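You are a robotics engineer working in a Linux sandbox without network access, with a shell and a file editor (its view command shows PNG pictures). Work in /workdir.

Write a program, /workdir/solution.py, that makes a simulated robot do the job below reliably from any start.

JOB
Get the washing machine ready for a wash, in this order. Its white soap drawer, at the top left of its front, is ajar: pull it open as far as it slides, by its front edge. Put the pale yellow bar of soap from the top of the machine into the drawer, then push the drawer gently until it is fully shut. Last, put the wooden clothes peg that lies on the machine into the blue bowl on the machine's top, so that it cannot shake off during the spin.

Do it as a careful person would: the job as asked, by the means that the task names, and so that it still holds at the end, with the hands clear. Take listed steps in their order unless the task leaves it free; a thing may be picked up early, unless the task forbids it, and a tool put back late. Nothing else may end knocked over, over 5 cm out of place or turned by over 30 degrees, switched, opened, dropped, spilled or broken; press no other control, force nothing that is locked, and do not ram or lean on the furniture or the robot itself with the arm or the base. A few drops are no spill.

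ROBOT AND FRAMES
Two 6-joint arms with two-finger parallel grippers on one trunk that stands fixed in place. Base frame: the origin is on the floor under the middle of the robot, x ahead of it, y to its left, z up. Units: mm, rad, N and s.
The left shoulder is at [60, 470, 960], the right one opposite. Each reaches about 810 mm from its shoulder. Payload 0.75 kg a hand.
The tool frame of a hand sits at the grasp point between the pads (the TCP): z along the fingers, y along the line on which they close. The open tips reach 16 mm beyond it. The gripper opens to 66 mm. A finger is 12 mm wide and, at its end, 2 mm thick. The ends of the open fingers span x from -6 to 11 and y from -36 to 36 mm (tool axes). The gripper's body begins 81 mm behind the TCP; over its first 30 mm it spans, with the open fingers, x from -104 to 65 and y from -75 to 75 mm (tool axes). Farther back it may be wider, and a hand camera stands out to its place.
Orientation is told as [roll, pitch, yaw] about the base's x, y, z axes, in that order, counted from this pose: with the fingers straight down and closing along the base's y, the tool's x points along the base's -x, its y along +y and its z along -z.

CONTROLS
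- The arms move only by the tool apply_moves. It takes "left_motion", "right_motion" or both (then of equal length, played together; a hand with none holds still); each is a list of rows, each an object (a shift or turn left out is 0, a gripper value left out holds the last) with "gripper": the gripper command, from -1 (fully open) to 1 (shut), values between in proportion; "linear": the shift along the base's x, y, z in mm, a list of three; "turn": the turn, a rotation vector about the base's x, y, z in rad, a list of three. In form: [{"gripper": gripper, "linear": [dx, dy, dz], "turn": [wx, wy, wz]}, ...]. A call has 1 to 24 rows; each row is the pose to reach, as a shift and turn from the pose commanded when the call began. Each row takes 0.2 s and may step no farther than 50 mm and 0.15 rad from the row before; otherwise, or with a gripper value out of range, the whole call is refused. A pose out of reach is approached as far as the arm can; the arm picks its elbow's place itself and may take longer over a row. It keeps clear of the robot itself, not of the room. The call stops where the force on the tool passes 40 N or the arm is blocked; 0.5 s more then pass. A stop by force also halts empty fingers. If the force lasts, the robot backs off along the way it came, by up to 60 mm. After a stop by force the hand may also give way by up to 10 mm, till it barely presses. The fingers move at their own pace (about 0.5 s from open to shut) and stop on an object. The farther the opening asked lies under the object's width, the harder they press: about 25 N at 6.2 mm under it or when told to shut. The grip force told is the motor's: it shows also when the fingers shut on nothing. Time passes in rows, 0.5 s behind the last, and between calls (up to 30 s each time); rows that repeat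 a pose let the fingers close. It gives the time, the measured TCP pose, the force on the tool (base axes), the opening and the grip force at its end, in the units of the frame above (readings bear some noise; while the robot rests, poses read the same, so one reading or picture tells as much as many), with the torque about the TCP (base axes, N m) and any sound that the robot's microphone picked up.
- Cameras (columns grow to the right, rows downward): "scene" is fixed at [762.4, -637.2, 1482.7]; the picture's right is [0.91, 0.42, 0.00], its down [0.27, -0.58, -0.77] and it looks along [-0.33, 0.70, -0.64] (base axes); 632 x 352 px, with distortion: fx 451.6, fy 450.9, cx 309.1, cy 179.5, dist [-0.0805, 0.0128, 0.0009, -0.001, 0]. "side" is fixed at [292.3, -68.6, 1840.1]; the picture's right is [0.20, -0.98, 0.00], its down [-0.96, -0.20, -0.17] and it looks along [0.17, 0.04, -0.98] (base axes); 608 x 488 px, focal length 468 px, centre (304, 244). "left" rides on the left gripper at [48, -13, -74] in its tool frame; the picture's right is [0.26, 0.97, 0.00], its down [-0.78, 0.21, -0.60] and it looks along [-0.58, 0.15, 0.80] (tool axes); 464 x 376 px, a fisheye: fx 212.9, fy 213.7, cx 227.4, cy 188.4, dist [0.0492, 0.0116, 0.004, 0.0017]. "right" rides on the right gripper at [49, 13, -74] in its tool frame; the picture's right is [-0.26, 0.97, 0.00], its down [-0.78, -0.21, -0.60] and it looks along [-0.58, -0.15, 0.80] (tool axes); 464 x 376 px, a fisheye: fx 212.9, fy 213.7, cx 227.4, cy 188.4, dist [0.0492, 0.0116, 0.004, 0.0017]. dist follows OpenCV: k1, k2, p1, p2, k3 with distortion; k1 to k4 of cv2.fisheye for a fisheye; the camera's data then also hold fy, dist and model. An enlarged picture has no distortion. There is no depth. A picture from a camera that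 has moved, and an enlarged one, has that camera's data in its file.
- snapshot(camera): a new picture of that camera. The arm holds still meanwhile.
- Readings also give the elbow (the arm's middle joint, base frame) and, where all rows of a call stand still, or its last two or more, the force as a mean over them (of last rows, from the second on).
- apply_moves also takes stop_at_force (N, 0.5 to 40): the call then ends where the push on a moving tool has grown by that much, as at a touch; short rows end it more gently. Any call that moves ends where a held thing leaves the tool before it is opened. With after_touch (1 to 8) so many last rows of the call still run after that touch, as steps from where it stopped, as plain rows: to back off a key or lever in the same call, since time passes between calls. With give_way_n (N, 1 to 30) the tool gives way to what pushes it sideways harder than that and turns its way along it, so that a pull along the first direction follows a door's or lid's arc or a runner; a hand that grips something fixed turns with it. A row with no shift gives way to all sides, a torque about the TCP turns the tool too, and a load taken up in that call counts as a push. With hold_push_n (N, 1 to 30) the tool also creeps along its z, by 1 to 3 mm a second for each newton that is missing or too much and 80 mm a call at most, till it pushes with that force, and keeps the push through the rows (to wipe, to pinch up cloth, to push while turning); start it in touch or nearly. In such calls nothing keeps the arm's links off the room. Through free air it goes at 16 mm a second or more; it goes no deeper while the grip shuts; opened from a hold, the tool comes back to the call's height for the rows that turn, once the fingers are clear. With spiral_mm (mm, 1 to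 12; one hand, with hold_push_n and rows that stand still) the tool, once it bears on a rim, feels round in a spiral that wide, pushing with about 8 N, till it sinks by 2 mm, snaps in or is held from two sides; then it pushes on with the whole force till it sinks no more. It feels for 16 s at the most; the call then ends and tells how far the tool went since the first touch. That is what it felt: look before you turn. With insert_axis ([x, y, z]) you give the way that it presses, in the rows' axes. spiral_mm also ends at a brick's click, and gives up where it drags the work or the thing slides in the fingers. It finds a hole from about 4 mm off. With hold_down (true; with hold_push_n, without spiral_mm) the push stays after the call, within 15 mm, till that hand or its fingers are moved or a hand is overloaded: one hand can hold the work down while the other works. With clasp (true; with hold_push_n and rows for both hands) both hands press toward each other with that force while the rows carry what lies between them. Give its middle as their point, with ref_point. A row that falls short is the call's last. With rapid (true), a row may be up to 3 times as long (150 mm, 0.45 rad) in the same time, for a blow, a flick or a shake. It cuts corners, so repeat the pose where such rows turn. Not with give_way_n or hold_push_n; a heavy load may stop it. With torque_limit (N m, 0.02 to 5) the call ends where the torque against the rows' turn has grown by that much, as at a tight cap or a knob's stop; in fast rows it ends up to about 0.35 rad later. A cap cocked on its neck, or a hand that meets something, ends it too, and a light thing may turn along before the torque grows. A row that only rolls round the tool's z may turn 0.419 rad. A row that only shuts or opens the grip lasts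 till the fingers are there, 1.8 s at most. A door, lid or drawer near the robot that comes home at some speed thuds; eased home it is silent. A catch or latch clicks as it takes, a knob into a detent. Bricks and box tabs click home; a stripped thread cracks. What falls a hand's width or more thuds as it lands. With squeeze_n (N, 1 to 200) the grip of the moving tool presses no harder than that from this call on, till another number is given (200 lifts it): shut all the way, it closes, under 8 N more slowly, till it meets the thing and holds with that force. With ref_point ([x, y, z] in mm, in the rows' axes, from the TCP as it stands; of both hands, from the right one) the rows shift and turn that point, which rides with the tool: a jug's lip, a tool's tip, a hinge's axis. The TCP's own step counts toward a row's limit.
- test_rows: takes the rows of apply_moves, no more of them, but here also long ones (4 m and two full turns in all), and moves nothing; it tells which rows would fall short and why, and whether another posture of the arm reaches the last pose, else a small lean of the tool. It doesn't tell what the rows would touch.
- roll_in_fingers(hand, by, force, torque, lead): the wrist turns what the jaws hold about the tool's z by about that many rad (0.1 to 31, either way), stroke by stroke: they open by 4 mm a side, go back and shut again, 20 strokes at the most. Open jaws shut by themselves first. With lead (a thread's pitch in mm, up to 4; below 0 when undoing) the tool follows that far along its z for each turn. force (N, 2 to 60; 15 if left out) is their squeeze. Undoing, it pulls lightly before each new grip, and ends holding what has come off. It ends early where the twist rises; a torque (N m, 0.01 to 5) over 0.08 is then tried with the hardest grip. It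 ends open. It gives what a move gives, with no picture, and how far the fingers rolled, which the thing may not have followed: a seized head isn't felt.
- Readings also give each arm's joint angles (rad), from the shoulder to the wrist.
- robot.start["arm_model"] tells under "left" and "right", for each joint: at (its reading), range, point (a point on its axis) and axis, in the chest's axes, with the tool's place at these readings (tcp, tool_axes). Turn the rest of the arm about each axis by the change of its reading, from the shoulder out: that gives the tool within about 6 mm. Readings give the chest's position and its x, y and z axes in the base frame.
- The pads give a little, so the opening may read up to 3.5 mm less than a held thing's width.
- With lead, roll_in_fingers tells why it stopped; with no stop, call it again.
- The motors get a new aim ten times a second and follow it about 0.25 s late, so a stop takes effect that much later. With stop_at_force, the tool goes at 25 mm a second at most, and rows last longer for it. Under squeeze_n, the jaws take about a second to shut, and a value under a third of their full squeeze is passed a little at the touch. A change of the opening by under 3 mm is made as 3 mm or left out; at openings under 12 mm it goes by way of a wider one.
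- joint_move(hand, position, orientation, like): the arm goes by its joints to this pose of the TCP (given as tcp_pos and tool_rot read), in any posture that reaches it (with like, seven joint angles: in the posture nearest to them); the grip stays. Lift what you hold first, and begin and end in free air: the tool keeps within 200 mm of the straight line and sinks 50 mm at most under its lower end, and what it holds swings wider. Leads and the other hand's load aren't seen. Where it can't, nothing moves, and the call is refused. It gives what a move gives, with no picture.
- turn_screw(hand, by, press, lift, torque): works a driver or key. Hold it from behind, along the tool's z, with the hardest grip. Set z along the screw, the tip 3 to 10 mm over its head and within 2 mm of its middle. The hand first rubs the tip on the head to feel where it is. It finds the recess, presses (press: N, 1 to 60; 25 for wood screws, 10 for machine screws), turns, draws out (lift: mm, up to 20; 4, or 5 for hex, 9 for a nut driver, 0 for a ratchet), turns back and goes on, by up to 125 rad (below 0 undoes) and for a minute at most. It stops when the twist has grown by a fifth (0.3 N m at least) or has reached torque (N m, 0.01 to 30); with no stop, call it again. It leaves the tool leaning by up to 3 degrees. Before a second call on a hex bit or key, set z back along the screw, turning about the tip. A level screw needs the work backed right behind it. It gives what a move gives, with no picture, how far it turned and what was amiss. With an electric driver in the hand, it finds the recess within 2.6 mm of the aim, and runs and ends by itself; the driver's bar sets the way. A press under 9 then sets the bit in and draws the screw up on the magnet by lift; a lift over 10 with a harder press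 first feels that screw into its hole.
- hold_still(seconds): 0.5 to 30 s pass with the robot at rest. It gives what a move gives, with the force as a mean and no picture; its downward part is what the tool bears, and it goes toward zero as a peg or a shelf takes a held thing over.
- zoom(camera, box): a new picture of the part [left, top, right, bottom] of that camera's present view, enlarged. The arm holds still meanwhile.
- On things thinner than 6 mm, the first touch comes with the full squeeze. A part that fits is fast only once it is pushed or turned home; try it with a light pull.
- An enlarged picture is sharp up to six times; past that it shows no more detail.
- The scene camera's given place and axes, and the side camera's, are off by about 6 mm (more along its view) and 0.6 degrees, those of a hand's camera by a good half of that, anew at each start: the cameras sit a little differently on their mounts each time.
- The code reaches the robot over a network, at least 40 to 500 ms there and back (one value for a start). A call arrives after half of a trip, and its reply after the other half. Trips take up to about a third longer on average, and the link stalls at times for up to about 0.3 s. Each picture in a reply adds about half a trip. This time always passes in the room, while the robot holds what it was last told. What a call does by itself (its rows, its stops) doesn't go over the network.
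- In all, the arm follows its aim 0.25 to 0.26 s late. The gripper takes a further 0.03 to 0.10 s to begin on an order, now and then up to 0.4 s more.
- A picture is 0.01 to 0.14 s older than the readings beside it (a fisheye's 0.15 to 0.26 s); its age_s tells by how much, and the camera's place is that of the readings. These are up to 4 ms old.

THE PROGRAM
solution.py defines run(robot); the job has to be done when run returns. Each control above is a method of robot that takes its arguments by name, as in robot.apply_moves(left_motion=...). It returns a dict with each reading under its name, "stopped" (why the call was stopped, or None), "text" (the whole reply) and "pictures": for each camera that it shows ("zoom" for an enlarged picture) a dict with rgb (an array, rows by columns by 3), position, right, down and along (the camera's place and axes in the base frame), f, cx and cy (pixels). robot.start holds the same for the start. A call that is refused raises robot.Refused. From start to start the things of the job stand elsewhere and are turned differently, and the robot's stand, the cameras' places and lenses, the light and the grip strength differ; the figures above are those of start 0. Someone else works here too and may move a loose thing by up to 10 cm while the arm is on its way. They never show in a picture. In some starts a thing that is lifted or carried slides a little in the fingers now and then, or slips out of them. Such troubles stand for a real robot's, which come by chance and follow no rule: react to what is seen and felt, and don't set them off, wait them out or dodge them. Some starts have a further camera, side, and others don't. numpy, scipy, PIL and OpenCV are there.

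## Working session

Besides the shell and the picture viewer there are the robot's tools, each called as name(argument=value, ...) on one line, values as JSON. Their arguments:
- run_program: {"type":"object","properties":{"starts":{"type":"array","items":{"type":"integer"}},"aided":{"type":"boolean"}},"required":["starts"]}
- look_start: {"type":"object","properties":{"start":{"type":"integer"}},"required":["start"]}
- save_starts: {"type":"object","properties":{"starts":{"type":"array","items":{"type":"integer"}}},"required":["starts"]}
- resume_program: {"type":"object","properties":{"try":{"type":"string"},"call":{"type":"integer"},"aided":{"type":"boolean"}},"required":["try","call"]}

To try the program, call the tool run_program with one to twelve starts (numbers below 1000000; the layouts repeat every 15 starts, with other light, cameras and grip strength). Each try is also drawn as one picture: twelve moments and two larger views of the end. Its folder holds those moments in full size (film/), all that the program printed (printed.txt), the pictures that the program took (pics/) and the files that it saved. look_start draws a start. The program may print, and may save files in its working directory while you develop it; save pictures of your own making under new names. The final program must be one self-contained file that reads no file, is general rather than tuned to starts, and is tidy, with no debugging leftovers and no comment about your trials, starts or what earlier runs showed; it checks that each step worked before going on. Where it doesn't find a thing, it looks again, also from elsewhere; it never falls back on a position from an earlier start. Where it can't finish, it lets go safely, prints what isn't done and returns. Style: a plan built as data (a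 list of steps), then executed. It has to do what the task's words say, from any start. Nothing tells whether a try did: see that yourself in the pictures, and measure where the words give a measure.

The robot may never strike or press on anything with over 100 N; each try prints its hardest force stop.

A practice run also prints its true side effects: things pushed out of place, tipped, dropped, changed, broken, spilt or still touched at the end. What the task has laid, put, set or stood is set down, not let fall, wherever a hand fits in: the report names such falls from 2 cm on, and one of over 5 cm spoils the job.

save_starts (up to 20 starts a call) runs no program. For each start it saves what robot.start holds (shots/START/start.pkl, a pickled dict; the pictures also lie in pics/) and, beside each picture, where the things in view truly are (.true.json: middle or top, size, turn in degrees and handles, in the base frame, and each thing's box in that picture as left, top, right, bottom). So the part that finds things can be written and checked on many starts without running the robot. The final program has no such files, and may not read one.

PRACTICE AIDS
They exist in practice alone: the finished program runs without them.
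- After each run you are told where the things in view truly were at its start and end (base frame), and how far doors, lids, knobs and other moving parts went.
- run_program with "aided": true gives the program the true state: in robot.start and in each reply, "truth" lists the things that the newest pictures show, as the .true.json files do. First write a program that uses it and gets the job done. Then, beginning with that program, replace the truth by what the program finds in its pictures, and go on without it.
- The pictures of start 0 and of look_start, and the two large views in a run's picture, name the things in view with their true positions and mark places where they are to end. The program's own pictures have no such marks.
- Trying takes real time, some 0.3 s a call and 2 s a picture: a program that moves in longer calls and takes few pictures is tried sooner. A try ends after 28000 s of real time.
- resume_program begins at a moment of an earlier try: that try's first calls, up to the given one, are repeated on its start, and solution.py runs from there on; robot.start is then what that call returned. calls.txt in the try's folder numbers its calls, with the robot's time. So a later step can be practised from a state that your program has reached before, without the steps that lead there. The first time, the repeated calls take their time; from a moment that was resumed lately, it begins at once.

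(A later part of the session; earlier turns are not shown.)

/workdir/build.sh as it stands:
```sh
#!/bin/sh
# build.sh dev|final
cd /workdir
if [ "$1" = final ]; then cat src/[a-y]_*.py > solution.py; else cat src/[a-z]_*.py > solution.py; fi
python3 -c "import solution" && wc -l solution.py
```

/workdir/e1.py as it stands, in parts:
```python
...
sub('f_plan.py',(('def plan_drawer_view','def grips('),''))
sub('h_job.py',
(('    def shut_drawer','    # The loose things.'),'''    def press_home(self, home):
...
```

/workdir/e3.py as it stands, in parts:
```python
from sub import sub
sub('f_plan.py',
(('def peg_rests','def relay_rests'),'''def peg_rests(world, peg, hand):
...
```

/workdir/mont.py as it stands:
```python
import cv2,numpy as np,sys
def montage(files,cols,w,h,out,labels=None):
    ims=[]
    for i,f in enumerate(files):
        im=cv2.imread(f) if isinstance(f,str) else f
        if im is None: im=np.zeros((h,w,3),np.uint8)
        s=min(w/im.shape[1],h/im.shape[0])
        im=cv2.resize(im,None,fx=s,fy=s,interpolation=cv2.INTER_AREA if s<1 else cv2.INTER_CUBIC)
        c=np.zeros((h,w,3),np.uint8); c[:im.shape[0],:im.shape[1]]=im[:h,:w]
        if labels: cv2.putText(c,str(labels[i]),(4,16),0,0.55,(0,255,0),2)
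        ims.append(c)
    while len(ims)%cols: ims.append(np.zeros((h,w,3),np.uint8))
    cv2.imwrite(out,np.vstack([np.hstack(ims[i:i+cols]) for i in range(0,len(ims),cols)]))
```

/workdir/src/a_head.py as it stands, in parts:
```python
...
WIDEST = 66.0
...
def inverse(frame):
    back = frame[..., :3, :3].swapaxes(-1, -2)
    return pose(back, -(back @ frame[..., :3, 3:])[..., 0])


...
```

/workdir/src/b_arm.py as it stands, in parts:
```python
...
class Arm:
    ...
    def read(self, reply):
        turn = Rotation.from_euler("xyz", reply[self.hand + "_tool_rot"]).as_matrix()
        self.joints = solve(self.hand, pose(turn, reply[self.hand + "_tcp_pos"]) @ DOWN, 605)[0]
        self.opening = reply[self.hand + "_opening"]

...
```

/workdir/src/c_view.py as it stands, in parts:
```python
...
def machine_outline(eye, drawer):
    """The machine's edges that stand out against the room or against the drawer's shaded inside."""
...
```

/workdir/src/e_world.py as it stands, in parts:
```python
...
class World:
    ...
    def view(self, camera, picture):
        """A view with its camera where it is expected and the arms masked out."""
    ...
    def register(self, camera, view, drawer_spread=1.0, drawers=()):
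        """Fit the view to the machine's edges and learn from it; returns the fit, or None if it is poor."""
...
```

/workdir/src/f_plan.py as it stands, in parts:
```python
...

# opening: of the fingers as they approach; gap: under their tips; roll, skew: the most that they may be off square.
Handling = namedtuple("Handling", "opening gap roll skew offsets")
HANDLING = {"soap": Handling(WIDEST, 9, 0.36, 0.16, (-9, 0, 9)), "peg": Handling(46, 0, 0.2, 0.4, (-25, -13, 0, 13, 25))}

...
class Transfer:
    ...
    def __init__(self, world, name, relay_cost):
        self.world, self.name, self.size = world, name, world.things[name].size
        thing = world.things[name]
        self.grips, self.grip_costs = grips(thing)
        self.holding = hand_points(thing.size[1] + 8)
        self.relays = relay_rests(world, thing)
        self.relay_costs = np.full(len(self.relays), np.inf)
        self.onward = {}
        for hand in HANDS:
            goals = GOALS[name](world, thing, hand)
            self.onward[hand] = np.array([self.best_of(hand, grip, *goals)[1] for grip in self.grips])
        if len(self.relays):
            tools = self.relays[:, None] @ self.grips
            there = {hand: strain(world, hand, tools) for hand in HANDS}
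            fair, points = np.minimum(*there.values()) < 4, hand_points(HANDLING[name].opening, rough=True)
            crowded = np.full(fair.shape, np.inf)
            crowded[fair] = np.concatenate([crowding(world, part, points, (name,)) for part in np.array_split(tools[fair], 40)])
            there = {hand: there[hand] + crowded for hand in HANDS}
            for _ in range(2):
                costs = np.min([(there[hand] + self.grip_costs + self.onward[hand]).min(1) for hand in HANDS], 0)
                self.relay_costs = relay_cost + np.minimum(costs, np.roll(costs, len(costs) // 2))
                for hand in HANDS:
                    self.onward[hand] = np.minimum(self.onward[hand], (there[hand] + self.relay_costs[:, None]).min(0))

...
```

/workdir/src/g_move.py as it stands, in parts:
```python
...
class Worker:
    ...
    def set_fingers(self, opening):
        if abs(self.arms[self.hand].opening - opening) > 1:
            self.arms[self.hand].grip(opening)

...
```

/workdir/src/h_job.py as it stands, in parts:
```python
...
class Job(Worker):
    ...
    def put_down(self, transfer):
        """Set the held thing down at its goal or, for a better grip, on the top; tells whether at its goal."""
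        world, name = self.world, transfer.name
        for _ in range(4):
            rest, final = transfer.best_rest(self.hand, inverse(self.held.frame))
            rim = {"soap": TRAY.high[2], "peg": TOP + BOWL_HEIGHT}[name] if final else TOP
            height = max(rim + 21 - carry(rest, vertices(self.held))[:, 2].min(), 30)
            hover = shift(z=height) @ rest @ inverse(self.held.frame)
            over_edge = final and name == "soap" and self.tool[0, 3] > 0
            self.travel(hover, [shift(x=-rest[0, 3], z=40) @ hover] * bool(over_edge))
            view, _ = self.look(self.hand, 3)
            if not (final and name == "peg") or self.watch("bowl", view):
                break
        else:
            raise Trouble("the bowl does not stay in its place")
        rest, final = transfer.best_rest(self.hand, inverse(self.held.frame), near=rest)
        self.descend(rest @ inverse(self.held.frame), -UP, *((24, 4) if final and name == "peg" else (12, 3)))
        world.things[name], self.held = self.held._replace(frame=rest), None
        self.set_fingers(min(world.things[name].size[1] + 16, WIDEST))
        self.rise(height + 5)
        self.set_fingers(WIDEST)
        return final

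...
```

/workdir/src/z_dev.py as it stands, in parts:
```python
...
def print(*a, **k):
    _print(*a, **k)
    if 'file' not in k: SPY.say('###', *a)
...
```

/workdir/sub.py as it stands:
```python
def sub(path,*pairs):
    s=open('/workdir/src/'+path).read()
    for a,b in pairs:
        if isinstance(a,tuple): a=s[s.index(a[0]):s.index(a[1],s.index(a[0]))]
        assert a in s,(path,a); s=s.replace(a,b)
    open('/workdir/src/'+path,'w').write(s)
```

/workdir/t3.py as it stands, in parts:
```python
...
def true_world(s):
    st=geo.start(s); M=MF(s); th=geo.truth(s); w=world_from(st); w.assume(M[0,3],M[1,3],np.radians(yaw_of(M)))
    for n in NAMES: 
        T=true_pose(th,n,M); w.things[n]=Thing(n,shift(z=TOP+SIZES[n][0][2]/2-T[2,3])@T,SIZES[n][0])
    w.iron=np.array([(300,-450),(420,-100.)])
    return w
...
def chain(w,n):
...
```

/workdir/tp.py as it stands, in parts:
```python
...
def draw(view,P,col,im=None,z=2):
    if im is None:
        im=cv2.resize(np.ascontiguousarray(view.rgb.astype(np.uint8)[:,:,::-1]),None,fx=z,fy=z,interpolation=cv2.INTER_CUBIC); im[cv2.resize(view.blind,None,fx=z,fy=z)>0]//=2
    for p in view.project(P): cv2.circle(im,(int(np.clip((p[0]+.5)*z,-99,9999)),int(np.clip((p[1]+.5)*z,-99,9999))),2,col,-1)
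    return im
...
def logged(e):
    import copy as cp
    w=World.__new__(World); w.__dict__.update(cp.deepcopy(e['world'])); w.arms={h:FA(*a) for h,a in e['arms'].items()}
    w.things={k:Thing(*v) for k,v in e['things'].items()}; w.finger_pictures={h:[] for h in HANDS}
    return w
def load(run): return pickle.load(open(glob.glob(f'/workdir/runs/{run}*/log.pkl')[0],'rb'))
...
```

```bash
cd /workdir; python3 - <<'EOF'
from sub import sub
sub('f_plan.py',('''# opening: of the fingers as they approach; gap: under their tips; roll, skew: the most that they may be off square.
Handling = namedtuple("Handling", "opening gap roll skew offsets")''','''# opening, release: of the fingers as they approach and let go; gap: under their tips;
# roll, skew: the most that they may be off square; offsets: from the thing's middle, where they may take it.
Handling = namedtuple("Handling", "opening release gap roll skew offsets")'''),
('Handling(WIDEST, 9, 0.36, 0.16, (-9, 0, 9)), "peg": Handling(46, 0,','Handling(WIDEST, WIDEST, 9, 0.36, 0.16, (-9, 0, 9)),\n            "peg": Handling(46, 22, 0,'))
sub('h_job.py',('self.set_fingers(min(world.things[name].size[1] + 16, WIDEST))','self.set_fingers(min(world.things[name].size[1] + 16, HANDLING[name].release))'),
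('*((24, 4) if final and name == "peg" else (12, 3)))','24 if final and name == "peg" else 12, 3)'))
EOF
cat > t17.py <<'EOF'
exec(open('t3.py').read().split("if __name__")[0])
for s in map(int,sys.argv[1:]):
    w=true_world(s); w.drawer=200; print(s,chain(w,'soap'),flush=True)
EOF
(python3 t17.py 0 1 2 3 4 5 6 7 > o1.txt &  python3 t17.py 8 9 10 11 12 13 14 > o2.txt; wait); cat o1.txt o2.txt | sed 's/  */ /g; s/ worst.*//; s/y0.00 //; s/crowd/cr/'; ./build.sh dev
```

```text
0 
 soap left cost 3.4 G l0.75 r0.00 off [ 0. 0. -5.2] skew 0 span 562 -> relay [ 45. -45. 867.5] tilt 0 tool y-0.79 l0.75 r-0.00 span 472 cr 0.0 2s
 soap left cost 1.5 G l0.30 r0.00 off [ 9. 0. -7.1] skew 0 span 570 -> goal [-110. -68.3 761.6] tilt 11 tool y-1.57 l0.10 r0.00 span 500 cr 0.1 1s
1 
 soap left cost 2.1 G l0.45 r0.00 off [ 0. 0. -6.4] skew 0 span 557 -> relay [ 70. -45. 867.5] tilt 0 tool y-1.57 l0.45 r0.00 span 438 cr 0.0 2s
 soap left cost 0.5 G l-0.00 r0.00 off [ 0. 0. -8.5] skew 0 span 534 -> goal [-92. -68.3 756.1] tilt 0 tool y-1.57 l-0.00 r0.00 span 565 cr 0.4 2s
2 
 soap left cost 2.2 G l0.60 r0.00 off [ 0. 0. -5.7] skew 0 span 555 -> relay [ 45. -45. 867.5] tilt 0 tool y-0.39 l0.60 r-0.00 span 432 cr 0.0 2s
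 soap left cost 0.5 G l-0.00 r0.00 off [ 0. 0. -8.5] skew 0 span 556 -> goal [-110. -68.3 756.1] tilt 0 tool y-1.57 l-0.00 r0.00 span 439 cr 0.4 2s
3 
 soap left cost 3.3 G y-0.00 l0.75 r-0.18 off [ 0. 0. -2.8] skew 0 span 553 -> relay [ 45. -45. 867.5] tilt 0 tool y-0.79 l0.75 r-0.18 span 441 cr 0.0 2s
 soap left cost 0.9 G l0.15 r0.00 off [ 0. 0. -7.8] skew 0 span 553 -> goal [-110. -68.3 761.6] tilt 11 tool y-1.57 l-0.05 r0.00 span 485 cr 0.3 2s
4 
 soap left cost 2.3 G l0.75 r0.00 off [ 0. 0. -5.2] skew 0 span 544 -> relay [ 70. -45. 867.5] tilt 0 tool y-0.79 l0.75 r-0.00 span 406 cr 0.0 2s
 soap left cost 0.4 G l-0.00 r0.00 off [ 0. 0. -8.5] skew 0 span 552 -> goal [-110. -68.3 756.1] tilt 0 tool y-1.57 l-0.00 r0.00 span 404 cr 0.4 2s
5 
 soap right cost 4.5 G l0.75 r0.18 off [-9. 0. -2.8] skew 0 span 561 -> relay [ 45. -75. 867.5] tilt 0 tool y0.79 l0.75 r0.18 span 570 cr 0.0 2s
 soap left cost 1.5 G l-0.00 r0.18 off [ 0. 0. -4.4] skew 0 span 561 -> goal [-110. -68.3 758.8] tilt 9 tool y-1.57 l-0.00 r0.03 span 473 cr 0.3 2s
6 
 soap left cost 1.1 G l0.30 r0.00 off [ 9. 0. -7.1] skew 0 span 558 -> goal [-110. -68.3 761.6] tilt 11 tool y-1.57 l0.10 r0.00 span 429 cr 0.1 2s
7 
 soap left cost 3.6 G l-0.90 r0.00 off [ 9. 0. -4.7] skew -5 span 560 -> relay [ 45. -45. 867.5] tilt 0 tool y3.14 l-0.90 r0.00 span 442 cr 0.0 2s
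 soap left cost 1.0 G l0.30 r0.00 off [ 9. 0. -7.1] skew 0 span 540 -> goal [-110. -68.3 761.6] tilt 11 tool y-1.57 l0.10 r0.00 span 466 cr 0.1 2s
8 
 soap left cost 3.3 G l-0.00 r0.36 off [ 0. 0. -0.6] skew 0 span 564 -> goal [-92. -68.3 758.8] tilt 9 tool y-1.57 l-0.00 r0.21 span 461 cr 0.5 2s
9 
 soap right cost 2.7 G y-0.00 l-0.15 r-0.18 off [-9. 0. -3.8] skew 0 span 561 -> goal [-110. -68.3 758.8] tilt 9 tool y-1.55 l-0.15 r-0.03 span 579 cr 0.4 2s
10 
 soap right cost 4.3 G l-0.75 r0.00 off [ 9. 0. -5.2] skew -5 span 499 -> relay [ 45. -75. 867.5] tilt 0 tool y-2.36 l-0.75 r0.00 span 566 cr 0.0 2s
 soap left cost 1.5 G l-0.00 r0.18 off [ 0. 0. -4.4] skew 0 span 561 -> goal [-110. -68.3 758.8] tilt 9 tool y-1.57 l-0.00 r0.03 span 473 cr 0.3 2s
11 
 soap left cost 4.9 G l0.90 r0.18 off [-9. 0. -3.] skew 0 span 574 -> relay [ 45. -45. 867.5] tilt 0 tool y-0.39 l0.90 r0.18 span 456 cr 0.0 2s
 soap left cost 1.6 G l0.30 r0.00 off [ 9. 0. -7.1] skew 0 span 570 -> goal [-110. -68.3 761.6] tilt 11 tool y-1.57 l0.10 r0.00 span 500 cr 0.1 2s
12 
 soap left cost 2.2 G l0.60 r0.00 off [ 0. 0. -5.7] skew 0 span 543 -> relay [ 70. -45. 867.5] tilt 0 tool y-1.57 l0.60 r0.00 span 407 cr 0.0 2s
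 soap left cost 0.5 G l-0.00 r0.00 off [ 0. 0. -8.5] skew 0 span 534 -> goal [-92. -68.3 756.1] tilt 0 tool y-1.57 l-0.00 r0.00 span 565 cr 0.4 2s
13 
 soap right cost 3.9 G l0.75 r0.00 off [-9. 0. -5.2] skew 0 span 511 -> relay [ 45. -135. 867.5] tilt 0 tool y0.79 l0.75 r-0.00 span 564 cr 0.0 2s
 soap left cost 1.8 G l-0.00 r0.18 off [ 0. 0. -4.4] skew 0 span 568 -> goal [-110. -68.3 758.8] tilt 9 tool y-1.57 l-0.00 r0.03 span 434 cr 0.3 2s
14 
 soap left cost 0.4 G l-0.00 r0.00 off [ 0. 0. -8.5] skew 0 span 536 -> goal [-92. -68.3 756.1] tilt 0 tool y-1.57 l-0.00 r0.00 span 504 cr 0.4 2s
1592 solution.py
```

```bash
cd /workdir; python3 - <<'EOF'
from sub import sub
sub('f_plan.py',('''            for _ in range(2):
                costs = np.min(''','''            near_edge = 0.02 * np.maximum(75 - abs(self.relays[:, :2, 3]), 0).sum(1)
            for _ in range(2):
                costs = np.min('''),('self.relay_costs = relay_cost + np.minimum(','self.relay_costs = relay_cost + near_edge + np.minimum('))
EOF
./build.sh dev
```

```text
1593 solution.py
```

run_program(starts=[12,1,0,8,13,14], aided=true)

```text
start 12: the program ran to its end; ended at 284 s after 162 calls; force stops 6, the hardest at 40 N; side effects: none; picture: runs/021_start12/film.png
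truly, at the start (base frame, mm): washing machine soap drawer middle [461.0, 44.0, 770.0], slid to 40.0 (shut 0.0, open 200.0); home-made soap bar middle [618.0, 173.0, 867.0], turned 5.0 degrees; clothes peg middle [522.0, -11.0, 855.0], turned -6.0 degrees; bowl middle [692.0, -72.0, 877.0], turned -77.0 degrees; washing machine program dial middle [552.0, -120.0, 776.0], turned to -0.0 degrees (shut 0.0, open 315.0)
truly, at the end (base frame, mm): washing machine soap drawer middle [489.0, 73.0, 770.0], slid to -0.0 (shut 0.0, open 200.0); home-made soap bar middle [481.0, 125.0, 758.0], turned 136.0 degrees; clothes peg middle [522.0, -11.0, 855.0], turned -6.0 degrees; bowl middle [692.0, -72.0, 877.0], turned -77.0 degrees
truly, parts that move: washing machine soap drawer slides from 0 (shut) to 200 (open) mm: 40 at the start, -0 to 200 on the way, -0 at the end; washing machine program dial turns from 0 (shut) to 315 (open) degrees: -0 at the start, -0 to -0 on the way, -0 at the end; washing machine power button slides from 0 (shut) to 2 (open) mm: -0 at the start, -0 to -0 on the way, -0 at the end; washing machine door turns from 0 (shut) to 130 (open) degrees: 0 at the start, 0 to 0 on the way, 0 at the end; iron heat dial turns from 0 (shut) to 270 (open) degrees: 0 at the start, 0 to 0 on the way, 0 at the end; washing machine start button slides from 0 (shut) to 2 (open) mm: -0 at the start, -0 to -0 on the way, -0 at the end
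done: find the machine and the things on it
done: pull the soap drawer fully open
done: put the soap into the drawer
push the drawer shut: the drawer is not fully shut
push the drawer shut: the drawer is not fully shut
push the drawer shut: the drawer is not fully shut
push the drawer shut: the drawer is not fully shut
NOT done: push the drawer shut
NOT done: put the peg into the bowl

start 1: the program ran to its end; ended at 458 s after 216 calls; force stops 68, the hardest at 72 N; side effects: none; picture: runs/021_start1/film.png
truly, at the start (base frame, mm): washing machine soap drawer middle [461.0, 44.0, 770.0], slid to 40.0 (shut 0.0, open 200.0); home-made soap bar middle [580.0, 98.0, 867.0], turned -37.0 degrees; clothes peg middle [586.0, 176.0, 855.0], turned 124.0 degrees; bowl middle [649.0, -17.0, 877.0], turned 53.0 degrees; washing machine program dial middle [552.0, -120.0, 776.0], turned to -0.0 degrees (shut 0.0, open 315.0)
truly, at the end (base frame, mm): washing machine soap drawer middle [489.0, 73.0, 770.0], slid to -0.0 (shut 0.0, open 200.0); home-made soap bar middle [470.0, 112.0, 758.0], turned -45.0 degrees; clothes peg middle [586.0, 176.0, 855.0], turned 124.0 degrees; bowl middle [649.0, -17.0, 877.0], turned 53.0 degrees
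truly, parts that move: washing machine soap drawer slides from 0 (shut) to 200 (open) mm: 40 at the start, -0 to 200 on the way, -0 at the end; washing machine program dial turns from 0 (shut) to 315 (open) degrees: -0 at the start, -0 to -0 on the way, -0 at the end; iron heat dial turns from 0 (shut) to 270 (open) degrees: 0 at the start, 0 to 0 on the way, 0 at the end; washing machine door turns from 0 (shut) to 130 (open) degrees: 0 at the start, 0 to 0 on the way, 0 at the end; washing machine start button slides from 0 (shut) to 2 (open) mm: -0 at the start, -0 to -0 on the way, -0 at the end; washing machine power button slides from 0 (shut) to 2 (open) mm: -0 at the start, -0 to -0 on the way, -0 at the end
done: find the machine and the things on it
done: pull the soap drawer fully open
put the soap into the drawer: the soap slipped out of the fingers
done: put the soap into the drawer
push the drawer shut: the drawer is not fully shut
push the drawer shut: the drawer is not fully shut
push the drawer shut: the drawer is not fully shut
push the drawer shut: the drawer is not fully shut
NOT done: push the drawer shut
NOT done: put the peg into the bowl

start 0: the program ran to its end; ended at 298 s after 141 calls; force stops 5, the hardest at 40 N; side effects: none; picture: runs/021_start0/film.png
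truly, at the start (base frame, mm): washing machine soap drawer middle [557.0, 56.0, 770.0], slid to 40.0 (shut 0.0, open 200.0); home-made soap bar middle [643.0, 101.0, 867.0], turned -54.0 degrees; clothes peg middle [569.0, -83.0, 855.0], turned 77.0 degrees; bowl middle [694.0, -84.0, 877.0], turned -35.0 degrees; washing machine program dial middle [506.0, -125.0, 776.0], turned to -0.0 degrees (shut 0.0, open 315.0)
truly, at the end (base frame, mm): washing machine soap drawer middle [597.0, 56.0, 770.0], slid to -0.0 (shut 0.0, open 200.0); home-made soap bar middle [609.0, 95.0, 758.0], turned 90.0 degrees; clothes peg middle [695.0, -83.0, 865.0], turned 31.0 degrees; bowl middle [691.0, -86.0, 877.0], turned -36.0 degrees
truly, parts that move: washing machine soap drawer slides from 0 (shut) to 200 (open) mm: 40 at the start, -0 to 200 on the way, -0 at the end; washing machine program dial turns from 0 (shut) to 315 (open) degrees: -0 at the start, -0 to -0 on the way, -0 at the end; iron heat dial turns from 0 (shut) to 270 (open) degrees: 0 at the start, 0 to 0 on the way, 0 at the end; washing machine door turns from 0 (shut) to 130 (open) degrees: 0 at the start, 0 to 0 on the way, 0 at the end; washing machine power button slides from 0 (shut) to 2 (open) mm: -0 at the start, -0 to -0 on the way, -0 at the end; washing machine start button slides from 0 (shut) to 2 (open) mm: -0 at the start, -0 to -0 on the way, -0 at the end
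done: find the machine and the things on it
done: pull the soap drawer fully open
done: put the soap into the drawer
done: push the drawer shut
done: put the peg into the bowl

start 8: the program ran to its end; ended at 177 s after 94 calls; force stops 0; side effects: none; picture: runs/021_start8/film.png
truly, at the start (base frame, mm): washing machine soap drawer middle [507.0, 56.0, 770.0], slid to 40.0 (shut 0.0, open 200.0); home-made soap bar middle [498.0, 20.0, 867.0], turned -148.0 degrees; clothes peg middle [518.0, -147.0, 855.0], turned 179.0 degrees; bowl middle [715.0, -141.0, 877.0], turned 43.0 degrees; washing machine program dial middle [456.0, -125.0, 776.0], turned to -0.0 degrees (shut 0.0, open 315.0); washing machine power button middle [464.0, -280.0, 760.0], slid to -0.0 (shut 0.0, open 2.0)
truly, at the end (base frame, mm): washing machine soap drawer middle [547.0, 56.0, 770.0], slid to -0.0 (shut 0.0, open 200.0); home-made soap bar middle [577.0, 100.0, 758.0], turned -88.0 degrees; clothes peg middle [723.0, -141.0, 865.0], turned -153.0 degrees; bowl middle [716.0, -143.0, 877.0], turned 45.0 degrees; washing machine start button middle [464.0, -385.0, 760.0], slid to -0.0 (shut 0.0, open 2.0); washing machine power button middle [464.0, -280.0, 760.0], slid to -0.0 (shut 0.0, open 2.0); clay cup middle [581.0, -590.0, 915.0], turned 43.0 degrees
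truly, parts that move: washing machine soap drawer slides from 0 (shut) to 200 (open) mm: 40 at the start, -0 to 200 on the way, -0 at the end; washing machine program dial turns from 0 (shut) to 315 (open) degrees: -0 at the start, -0 to -0 on the way, -0 at the end; washing machine power button slides from 0 (shut) to 2 (open) mm: -0 at the start, -0 to -0 on the way, -0 at the end; washing machine start button slides from 0 (shut) to 2 (open) mm: -0 at the start, -0 to -0 on the way, -0 at the end; washing machine door turns from 0 (shut) to 130 (open) degrees: 0 at the start, 0 to 0 on the way, 0 at the end; iron heat dial turns from 0 (shut) to 270 (open) degrees: 0 at the start, 0 to 0 on the way, 0 at the end
done: find the machine and the things on it
done: pull the soap drawer fully open
done: put the soap into the drawer
done: push the drawer shut
done: put the peg into the bowl

start 13: the program ran to its end; ended at 249 s after 110 calls; force stops 0; side effects: none; picture: runs/021_start13/film.png
truly, at the start (base frame, mm): washing machine soap drawer middle [507.0, 106.0, 770.0], slid to 40.0 (shut 0.0, open 200.0); home-made soap bar middle [540.0, -18.0, 867.0], turned 51.0 degrees; clothes peg middle [558.0, -162.0, 855.0], turned 57.0 degrees; bowl middle [723.0, -240.0, 877.0], turned -176.0 degrees; washing machine program dial middle [456.0, -75.0, 776.0], turned to -0.0 degrees (shut 0.0, open 315.0); washing machine power button middle [464.0, -230.0, 760.0], slid to -0.0 (shut 0.0, open 2.0)
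truly, at the end (base frame, mm): washing machine soap drawer middle [547.0, 106.0, 770.0], slid to -0.0 (shut 0.0, open 200.0); home-made soap bar middle [561.0, 146.0, 758.0], turned -90.0 degrees; clothes peg middle [712.0, -243.0, 865.0], turned 13.0 degrees; bowl middle [719.0, -241.0, 877.0], turned -175.0 degrees; clay cup middle [581.0, -540.0, 915.0], turned 43.0 degrees; washing machine start button middle [464.0, -335.0, 760.0], slid to -0.0 (shut 0.0, open 2.0)
truly, parts that move: washing machine soap drawer slides from 0 (shut) to 200 (open) mm: 40 at the start, -0 to 200 on the way, -0 at the end; washing machine program dial turns from 0 (shut) to 315 (open) degrees: -0 at the start, -0 to -0 on the way, -0 at the end; washing machine power button slides from 0 (shut) to 2 (open) mm: -0 at the start, -0 to -0 on the way, -0 at the end; washing machine start button slides from 0 (shut) to 2 (open) mm: -0 at the start, -0 to -0 on the way, -0 at the end; washing machine door turns from 0 (shut) to 130 (open) degrees: 0 at the start, 0 to 0 on the way, 0 at the end; iron heat dial turns from 0 (shut) to 270 (open) degrees: 0 at the start, 0 to 0 on the way, 0 at the end; kettle switch turns from 0 (shut) to 14 (open) degrees: 0 at the start, 0 to 0 on the way, 0 at the end; kettle lid turns from 0 (shut) to 82 (open) degrees: -0 at the start, -0 to -0 on the way, -0 at the end
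done: find the machine and the things on it
done: pull the soap drawer fully open
done: put the soap into the drawer
done: push the drawer shut
done: put the peg into the bowl

start 14: the program ran to its end; ended at 280 s after 125 calls; force stops 4, the hardest at 40 N; side effects: none; picture: runs/021_start14/film.png
truly, at the start (base frame, mm): washing machine soap drawer middle [461.0, 115.0, 770.0], slid to 40.0 (shut 0.0, open 200.0); home-made soap bar middle [544.0, 276.0, 867.0], turned -143.0 degrees; clothes peg middle [518.0, 132.0, 855.0], turned -150.0 degrees; bowl middle [670.0, 62.0, 877.0], turned -146.0 degrees; washing machine program dial middle [552.0, -49.0, 776.0], turned to -0.0 degrees (shut 0.0, open 315.0)
truly, at the end (base frame, mm): washing machine soap drawer middle [489.0, 143.0, 770.0], slid to -0.0 (shut 0.0, open 200.0); home-made soap bar middle [478.0, 194.0, 758.0], turned 135.0 degrees; clothes peg middle [682.0, 53.0, 865.0], turned 147.0 degrees; bowl middle [675.0, 59.0, 877.0], turned -146.0 degrees
truly, parts that move: washing machine soap drawer slides from 0 (shut) to 200 (open) mm: 40 at the start, -0 to 200 on the way, -0 at the end; washing machine program dial turns from 0 (shut) to 315 (open) degrees: -0 at the start, -0 to -0 on the way, -0 at the end; washing machine power button slides from 0 (shut) to 2 (open) mm: -0 at the start, -0 to -0 on the way, -0 at the end; iron heat dial turns from 0 (shut) to 270 (open) degrees: 0 at the start, 0 to 0 on the way, 0 at the end; washing machine door turns from 0 (shut) to 130 (open) degrees: 0 at the start, 0 to 0 on the way, 0 at the end; washing machine start button slides from 0 (shut) to 2 (open) mm: -0 at the start, -0 to -0 on the way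, -0 at the end
done: find the machine and the things on it
done: pull the soap drawer fully open
done: put the soap into the drawer
done: push the drawer shut
put the peg into the bowl: the left arm was stopped by force
done: put the peg into the bowl
```

```bash
cd /workdir; f(){ n=$(grep -n "done: put the soap" runs/$1/dev.txt | cut -d: -f1); tail -n +$n runs/$1/dev.txt | head -$2 | sed 's/  */ /g; s/\[ /[/g; s/ \]/]/g; s/the force on the tool passed its limit//' | cut -c1-130; }; f 021_start12 52; echo; f 021_start1 60
```

```text
[71 t139] ### done: put the soap into the drawer
[72 t144] travel left [133.6 223.7 1164.5] y-1.54 l0.60 r-0.00 miss [0. -0.7 -0.2] span 406
[73 t147] travel right [-225.3 -107. 936.3] y-0.00 l0.35 r0.00 miss [0.7 0.5 -0.5] span 374
[74 t147] look right 124/126 sl 81/82 ch [0.4 -0.8 1.2] [-0.5 0.2 0.1] d 198.0/199.9
[75 t149] grip 0 -> 0.0
[76 t151] travel right [-224.1 -107. 906.3] y-0.00 l0.35 r0.00 miss [-1.2 -0.4 -0.8] span 364
[77 t152] glide r [-224.1 -107. 885.1] miss [-0.7 -0.6 0.3] F [1.4 2.3 7.1]
[78 t154] glide r [-224.1 -107. 863.2] miss [-0.1 0.2 0.] F [1.9 2. 7.3]
[79 t156] glide r [-224.1 -107. 841.2] miss [0.3 0.4 -0.6] F [2.2 3. 7.6]
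[80 t157] glide r [-224.1 -107. 819.3] miss [0.8 -1.1 -1.5] F [1.4 3.4 7.]
[82 t164] glide r [-26.3 -107. 818.5] miss [1.2 -1.7 2.1] T F [-14.9 -17.5 2.7]
[83 t165] glide r [-22.3 -107. 818.5] miss [0.7 -1.5 2.] T F [-14.3 -18. 3.]
[84 t166] glide r [-18.3 -107. 818.5] miss [0.3 -1.6 2.2] T F [-14.8 -18. 3.6]
[85 t168] glide r [-14.3 -107. 818.5] miss [1.6 -1.6 2.4] T F [-16. -19.5 3.8]
[86 t169] glide r [-11.3 -107. 818.5] miss [3.6 -1.8 2.3] T F [-20.8 -25.3 6.7]
[87 t171] None ['heard: click'] {'heard': 'click'}
[87 t171] glide r [-7.1 -107. 821.2] miss [5. -1.8 5.2] T F [-17.8 -19.9 10.9]
[88 t172] glide r [-10.1 -105.2 816.] miss [2. 0.1 -0.] T F [-16.3 -23.8 7.2]
[89 t174] glide r [-37.1 -105.2 836.1] miss [-1.1 0.9 3.] F [11.6 16.7 -7.6]
[90 t176] glide r [-36.3 -107. 933.5] miss [0.8 1.4 -0.6] F [-1.5 -0.6 -9.3]
[91 t178] grip 66.0 -> 66.0
[92 t178] look right 90/124 sl 36/50 ch [6.1 -3. 3.9] [-0.7 -0.8 -0.4] d 24.1/-0.0
[92 t178] ### push the drawer shut: the drawer is not fully shut
[93 t180] travel right [-53.4 -107. 935.5] y-0.00 l0.55 r0.00 miss [0.2 -0.8 0.8] span 496
[94 t180] look right 94/128 sl 36/54 ch [0.7 -0.2 0.8] [-0. -0.1 -0.2] d 25.6/-0.0
[95 t182] grip 0 -> 0.0
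[96 t183] travel right [-54.8 -107. 905.5] y-0.00 l0.55 r0.00 miss [1.1 0.3 -0.8] span 487
[97 t185] glide r [-54.8 -107. 884.4] miss [-0.9 0.8 -0.5] F [2.4 3.7 6.1]
[98 t186] glide r [-54.8 -107. 862.4] miss [0.2 0.6 0.2] F [1.8 2.2 6.6]
[99 t188] glide r [-54.8 -107. 840.5] miss [-0.4 1.1 0.3] F [2.9 3.5 5.9]
[100 t190] glide r [-54.8 -107. 818.5] miss [-1. 0.4 -0.2] F [2. 3.2 5.9]
[101 t192] glide r [-26.3 -107. 818.5] miss [0.9 -1.6 -0.1] T F [-11.8 -16.9 3.1]
[102 t193] glide r [-22.3 -107. 818.5] miss [1.3 -1.5 -0.4] T F [-11.8 -17.7 1.8]
[103 t194] glide r [-18.3 -107. 818.5] miss [1.4 -1.7 0.2] T F [-13.7 -19.2 3.]
[104 t196] glide r [-14.3 -107. 818.5] miss [4.9 -1.8 0.1] T F [-22.3 -29. 7.8]
[105 t197] STOP stopped in row 3 (right hand):  at 40 N (the readings are from after the stop); the commanded pose is now the meas
[105 t197] glide r [-11.3 -107. 818.5] miss [8.1 2. 0.9] T F [5.5 5.3 3.2]
[106 t198] glide r [-17.4 -109. 817.6] miss [1.8 -2.3 0.] T F [-19.4 -26.3 9.1]
[107 t200] glide r [-22.3 -107. 818.5] miss [0.9 -3.3 5.3] T F [13.7 19.8 -7.1]
[108 t202] glide r [-18.3 -107. 818.5] miss [1.6 -5.2 3.6] T F [-10.5 -16.5 2.8]
[109 t203] glide r [-14.3 -107. 818.5] miss [5. -5.4 3.6] T F [-20.3 -25.6 8.7]
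[110 t204] STOP stopped in row 4 (right hand):  at 40 N (the readings are from after the stop); the commanded pose is now the meas
[110 t204] glide r [-11.3 -107. 818.5] miss [8.4 -5.5 3.9] T F [0.5 1.3 1.2]
[111 t205] glide r [-17.7 -101.5 814.6] miss [1.8 0. 0.3] T F [-16.7 -22.3 7.1]
[112 t207] glide r [-44.5 -101.5 834.4] miss [0.8 0.5 4.9] F [13. 18.6 -6.1]
[113 t210] glide r [-36.3 -107. 933.5] miss [1.7 -0.6 0.8] F [-1.1 -2.4 -9.7]
[114 t211] grip 66.0 -> 66.0
[115 t211] look right 86/123 sl 37/48 ch [-0.1 0.1 0.] [-0. 0.1 -0.] d 24.6/-0.0
[115 t211] ### push the drawer shut: the drawer is not fully shut
[116 t213] travel right [-53.8 -107. 935.5] y-0.00 l0.55 r0.00 miss [-2. 0.1 1.1] span 496
[117 t213] look right 87/123 sl 36/52 ch [0.1 -0.3 0.3] [-0.1 0. -0.1] d 25.6/-0.0
[118 t215] grip 0 -> 0.0

[70 t152] ### done: put the soap into the drawer
[71 t158] travel left [139. 221. 1165.] y-1.53 l0.60 r0.00 miss [-0.4 -2.3 1.3] span 407
[72 t162] travel right [-226. -107. 936.3] y-0.00 l0.35 r0.00 miss [-3.7 0.6 0.8] span 368
[73 t162] look right 123/125 sl 84/84 ch [-0.7 2. 1.7] [0.1 0.2 0.2] d 200.0/200.0
[74 t164] grip 0 -> 0.0
[75 t166] travel right [-226.1 -107. 906.3] y-0.00 l0.35 r0.00 miss [-0.5 -0.3 2.2] span 356
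[76 t168] glide r [-226.1 -107. 882.9] miss [0.8 -0. 0.9] F [1.9 1.5 6.1]
[77 t170] glide r [-226.1 -107. 861.7] miss [0.6 -0.5 0.] F [1.8 1.8 5.9]
[78 t172] glide r [-226.1 -107. 840.5] miss [1.7 -0.8 -0.6] F [1.2 1.3 7.2]
[79 t174] glide r [-226.1 -107. 819.3] miss [-1.8 2.4 0.7] F [-0.3 3.7 6.5]
[81 t181] glide r [-26.3 -107. 818.5] miss [0.3 1.3 2.7] T F [-10.3 -16.9 3.2]
[82 t183] glide r [-22.3 -107. 818.5] miss [1.4 1.3 2.5] T F [-10.7 -17.9 2.6]
[83 t185] glide r [-18.3 -107. 818.5] miss [1. 1. 2.5] T F [-10.8 -17.4 0.8]
[84 t186] glide r [-14.3 -107. 818.5] miss [2.1 1.3 2.5] T F [-15.3 -22.1 5.3]
[85 t188] None ['heard: click'] {'heard': 'click'}
[85 t188] glide r [-11.3 -107. 818.5] miss [3.1 1.1 2.4] T F [-16.4 -21.8 4.7]
[86 t190] glide r [-12.4 -108.1 816.1] miss [1.7 -0. 0.] T F [-16.1 -22.4 5.7]
[87 t192] glide r [-39.1 -108.1 836.1] miss [0.4 -1.5 -0.6] F [4.8 5.4 -6.3]
[88 t195] glide r [-36.3 -107. 933.5] miss [-2. 2.2 -0.1] F [-0.7 -1.1 -8.2]
[89 t196] grip 66.0 -> 65.7
[90 t196] look right 85/118 sl 34/47 ch [6.1 -3.1 3.4] [-0.6 -0.8 -0.2] d 24.4/-0.0
[90 t196] ### push the drawer shut: the drawer is not fully shut
[91 t200] travel right [-53.7 -107. 935.5] y-0.00 l0.55 r0.00 miss [1.1 -1.1 0.6] span 489
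[92 t200] look right 90/123 sl 36/53 ch [0.7 -0.4 1.] [-0. -0.1 -0.1] d 26.1/-0.0
[93 t202] grip 0 -> 0.0
[94 t204] travel right [-55.4 -107. 905.5] y-0.00 l0.55 r0.00 miss [0.8 0.9 1.8] span 479
[95 t206] glide r [-55.4 -107. 882.4] miss [-1. 2.2 -0.2] F [2.3 2.2 5.6]
[96 t208] glide r [-55.4 -107. 861.1] miss [-0.8 0.4 -0.4] F [1.1 2.2 5.2]
[97 t210] glide r [-55.4 -107. 839.8] miss [1.1 0.9 1.] F [3.3 4.3 6.3]
[98 t212] glide r [-55.4 -107. 818.5] miss [1.2 0.1 0.3] F [0.6 -0.3 5.3]
[99 t214] glide r [-26.3 -107. 818.5] miss [-1.4 -2. -2.] T F [-10.4 -14.7 2.]
[100 t216] glide r [-22.3 -107. 818.5] miss [-0.7 -2.6 -1.2] T F [-12.2 -17.8 2.9]
[101 t218] glide r [-18.3 -107. 818.5] miss [2.5 -2.4 -1.4] T F [-21.8 -29.9 9.9]
[102 t219] STOP stopped in row 3 (right hand):  at 40 N (the readings are from after the stop); the commanded pose is now the meas
[102 t219] glide r [-14.3 -107. 818.5] miss [6.7 -2.3 -1.1] T F [0.2 -0.9 0.2]
[103 t221] STOP stopped in row 4 (right hand):  at 40 N (the readings are from after the stop); the commanded pose is now the meas
[103 t221] glide r [-11.3 -107. 818.5] miss [9.9 -2.4 -0.4] T F [-1.9 -2.2 2.4]
[104 t222] STOP stopped in row 4 (right hand):  at 40 N (the readings are from after the stop); the commanded pose is now the meas
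[104 t222] glide r [-7.1 -107. 821.2] miss [14.1 -2.5 2.6] T F [-1.5 -2.7 0.4]
[105 t224] STOP stopped in row 5 (right hand):  at 40 N (the readings are from after the stop); the commanded pose is now the meas
[105 t224] glide r [-2.9 -107. 824.] miss [18.2 -2.7 5.7] T F [-1.3 -2.2 2.4]
[106 t226] STOP stopped in row 6 (right hand):  at 43 N (the readings are from after the stop); the commanded pose is now the meas
[106 t226] glide r [1.2 -107. 826.8] miss [22.3 -2.8 8.8] T F [-2. -2.6 2.9]
[107 t228] STOP stopped in row 7 (right hand):  at 50 N (the readings are from after the stop); the commanded pose is now the meas
[107 t228] glide r [5.2 -107. 829.8] miss [26.3 -2.8 12.] T F [-2.1 -3.2 2.8]
[108 t230] STOP stopped in row 6 (right hand):  at 44 N (the readings are from after the stop); the commanded pose is now the meas
[108 t230] glide r [9.1 -107. 832.9] miss [30.3 -3. 15.5] T F [-2.7 -2.1 2.6]
[109 t232] STOP stopped in row 7 (right hand):  at 57 N (the readings are from after the stop); the commanded pose is now the meas
[109 t232] glide r [13. -107. 836.1] miss [34.2 -3.2 18.9] T F [-3.7 -3.6 4.]
[110 t235] STOP stopped in row 6 (right hand):  at 54 N (the readings are from after the stop); the commanded pose is now the meas
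[110 t235] glide r [16.8 -107. 839.3] miss [38. -3.2 22.3] T F [-2.5 -4.7 2.7]
[111 t237] STOP stopped in row 8 (right hand):  at 59 N (the readings are from after the stop); the commanded pose is now the meas
[111 t237] glide r [20.5 -107. 842.7] miss [42. -3.5 25.8] T F [-4. -4.5 3.1]
[112 t239] STOP stopped in row 8 (right hand):  at 72 N (the readings are from after the stop); the commanded pose is now the meas
[112 t239] glide r [24.1 -107. 846.1] miss [45.7 -3.7 29.5] T F [-4.2 -5.5 3.6]
[113 t242] STOP stopped in row 9 (right hand):  at 61 N (the readings are from after the stop); the commanded pose is now the meas
[113 t242] glide r [27.6 -107. 849.7] miss [49.3 -3.8 33.2] T F [-2.6 -4.5 2.9]
[114 t245] STOP stopped in row 9 (right hand):  at 61 N (the readings are from after the stop); the commanded pose is now the meas
[114 t245] glide r [31.1 -107. 853.3] miss [53. -4. 37.2] T F [-3.8 -5.5 2.6]
[115 t246] glide r [-19.9 -103. 816.1] miss [2. 0. 0.6] T F [-17.3 -25.1 9.4]
```

```bash
cd /workdir; cat > t18.py <<'EOF'
exec(open('tp.py').read())
_al=align; FITS=[]
def align(*a): f=_al(*a); FITS.append(f); return f
ims=[];lab=[]
run,n=sys.argv[1].split(':')
for d in map(float,sys.argv[2:]):
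    e=[e for e in load(run) if e['n']==int(n)][0]; w=logged(e); v=w.view(e['camera'],e['picture']); fr=v.frame.copy(); w.drawer=d
    ok=w.register(e['camera'],v,6); f=FITS[-1]; print(d,bool(ok),f.found.sum(),len(f.found),f.found[f.slides].sum(),f.slides.sum(),f.change[:3],np.degrees(f.change[3:6]),f.change[6])
    v.frame=inverse(f.frame)@fr; im=draw(v,machine_outline(v.eye,d+f.change[6])[0],(0,0,255)); ims.append(im); lab.append(d)
montage(ims,len(ims),760,616,'view/a.png',lab)
EOF
python3 t18.py 021_start12:92 0 25
```

```text
0.0 True 54 56 14 15 [-0.9 -0.3 -1.5] [-0.   0.2  0.1] -1.5426171927900738
25.0 True 90 124 36 50 [ 6.1 -3.   3.9] [-0.7 -0.8 -0.4] -0.9215548791012748
```

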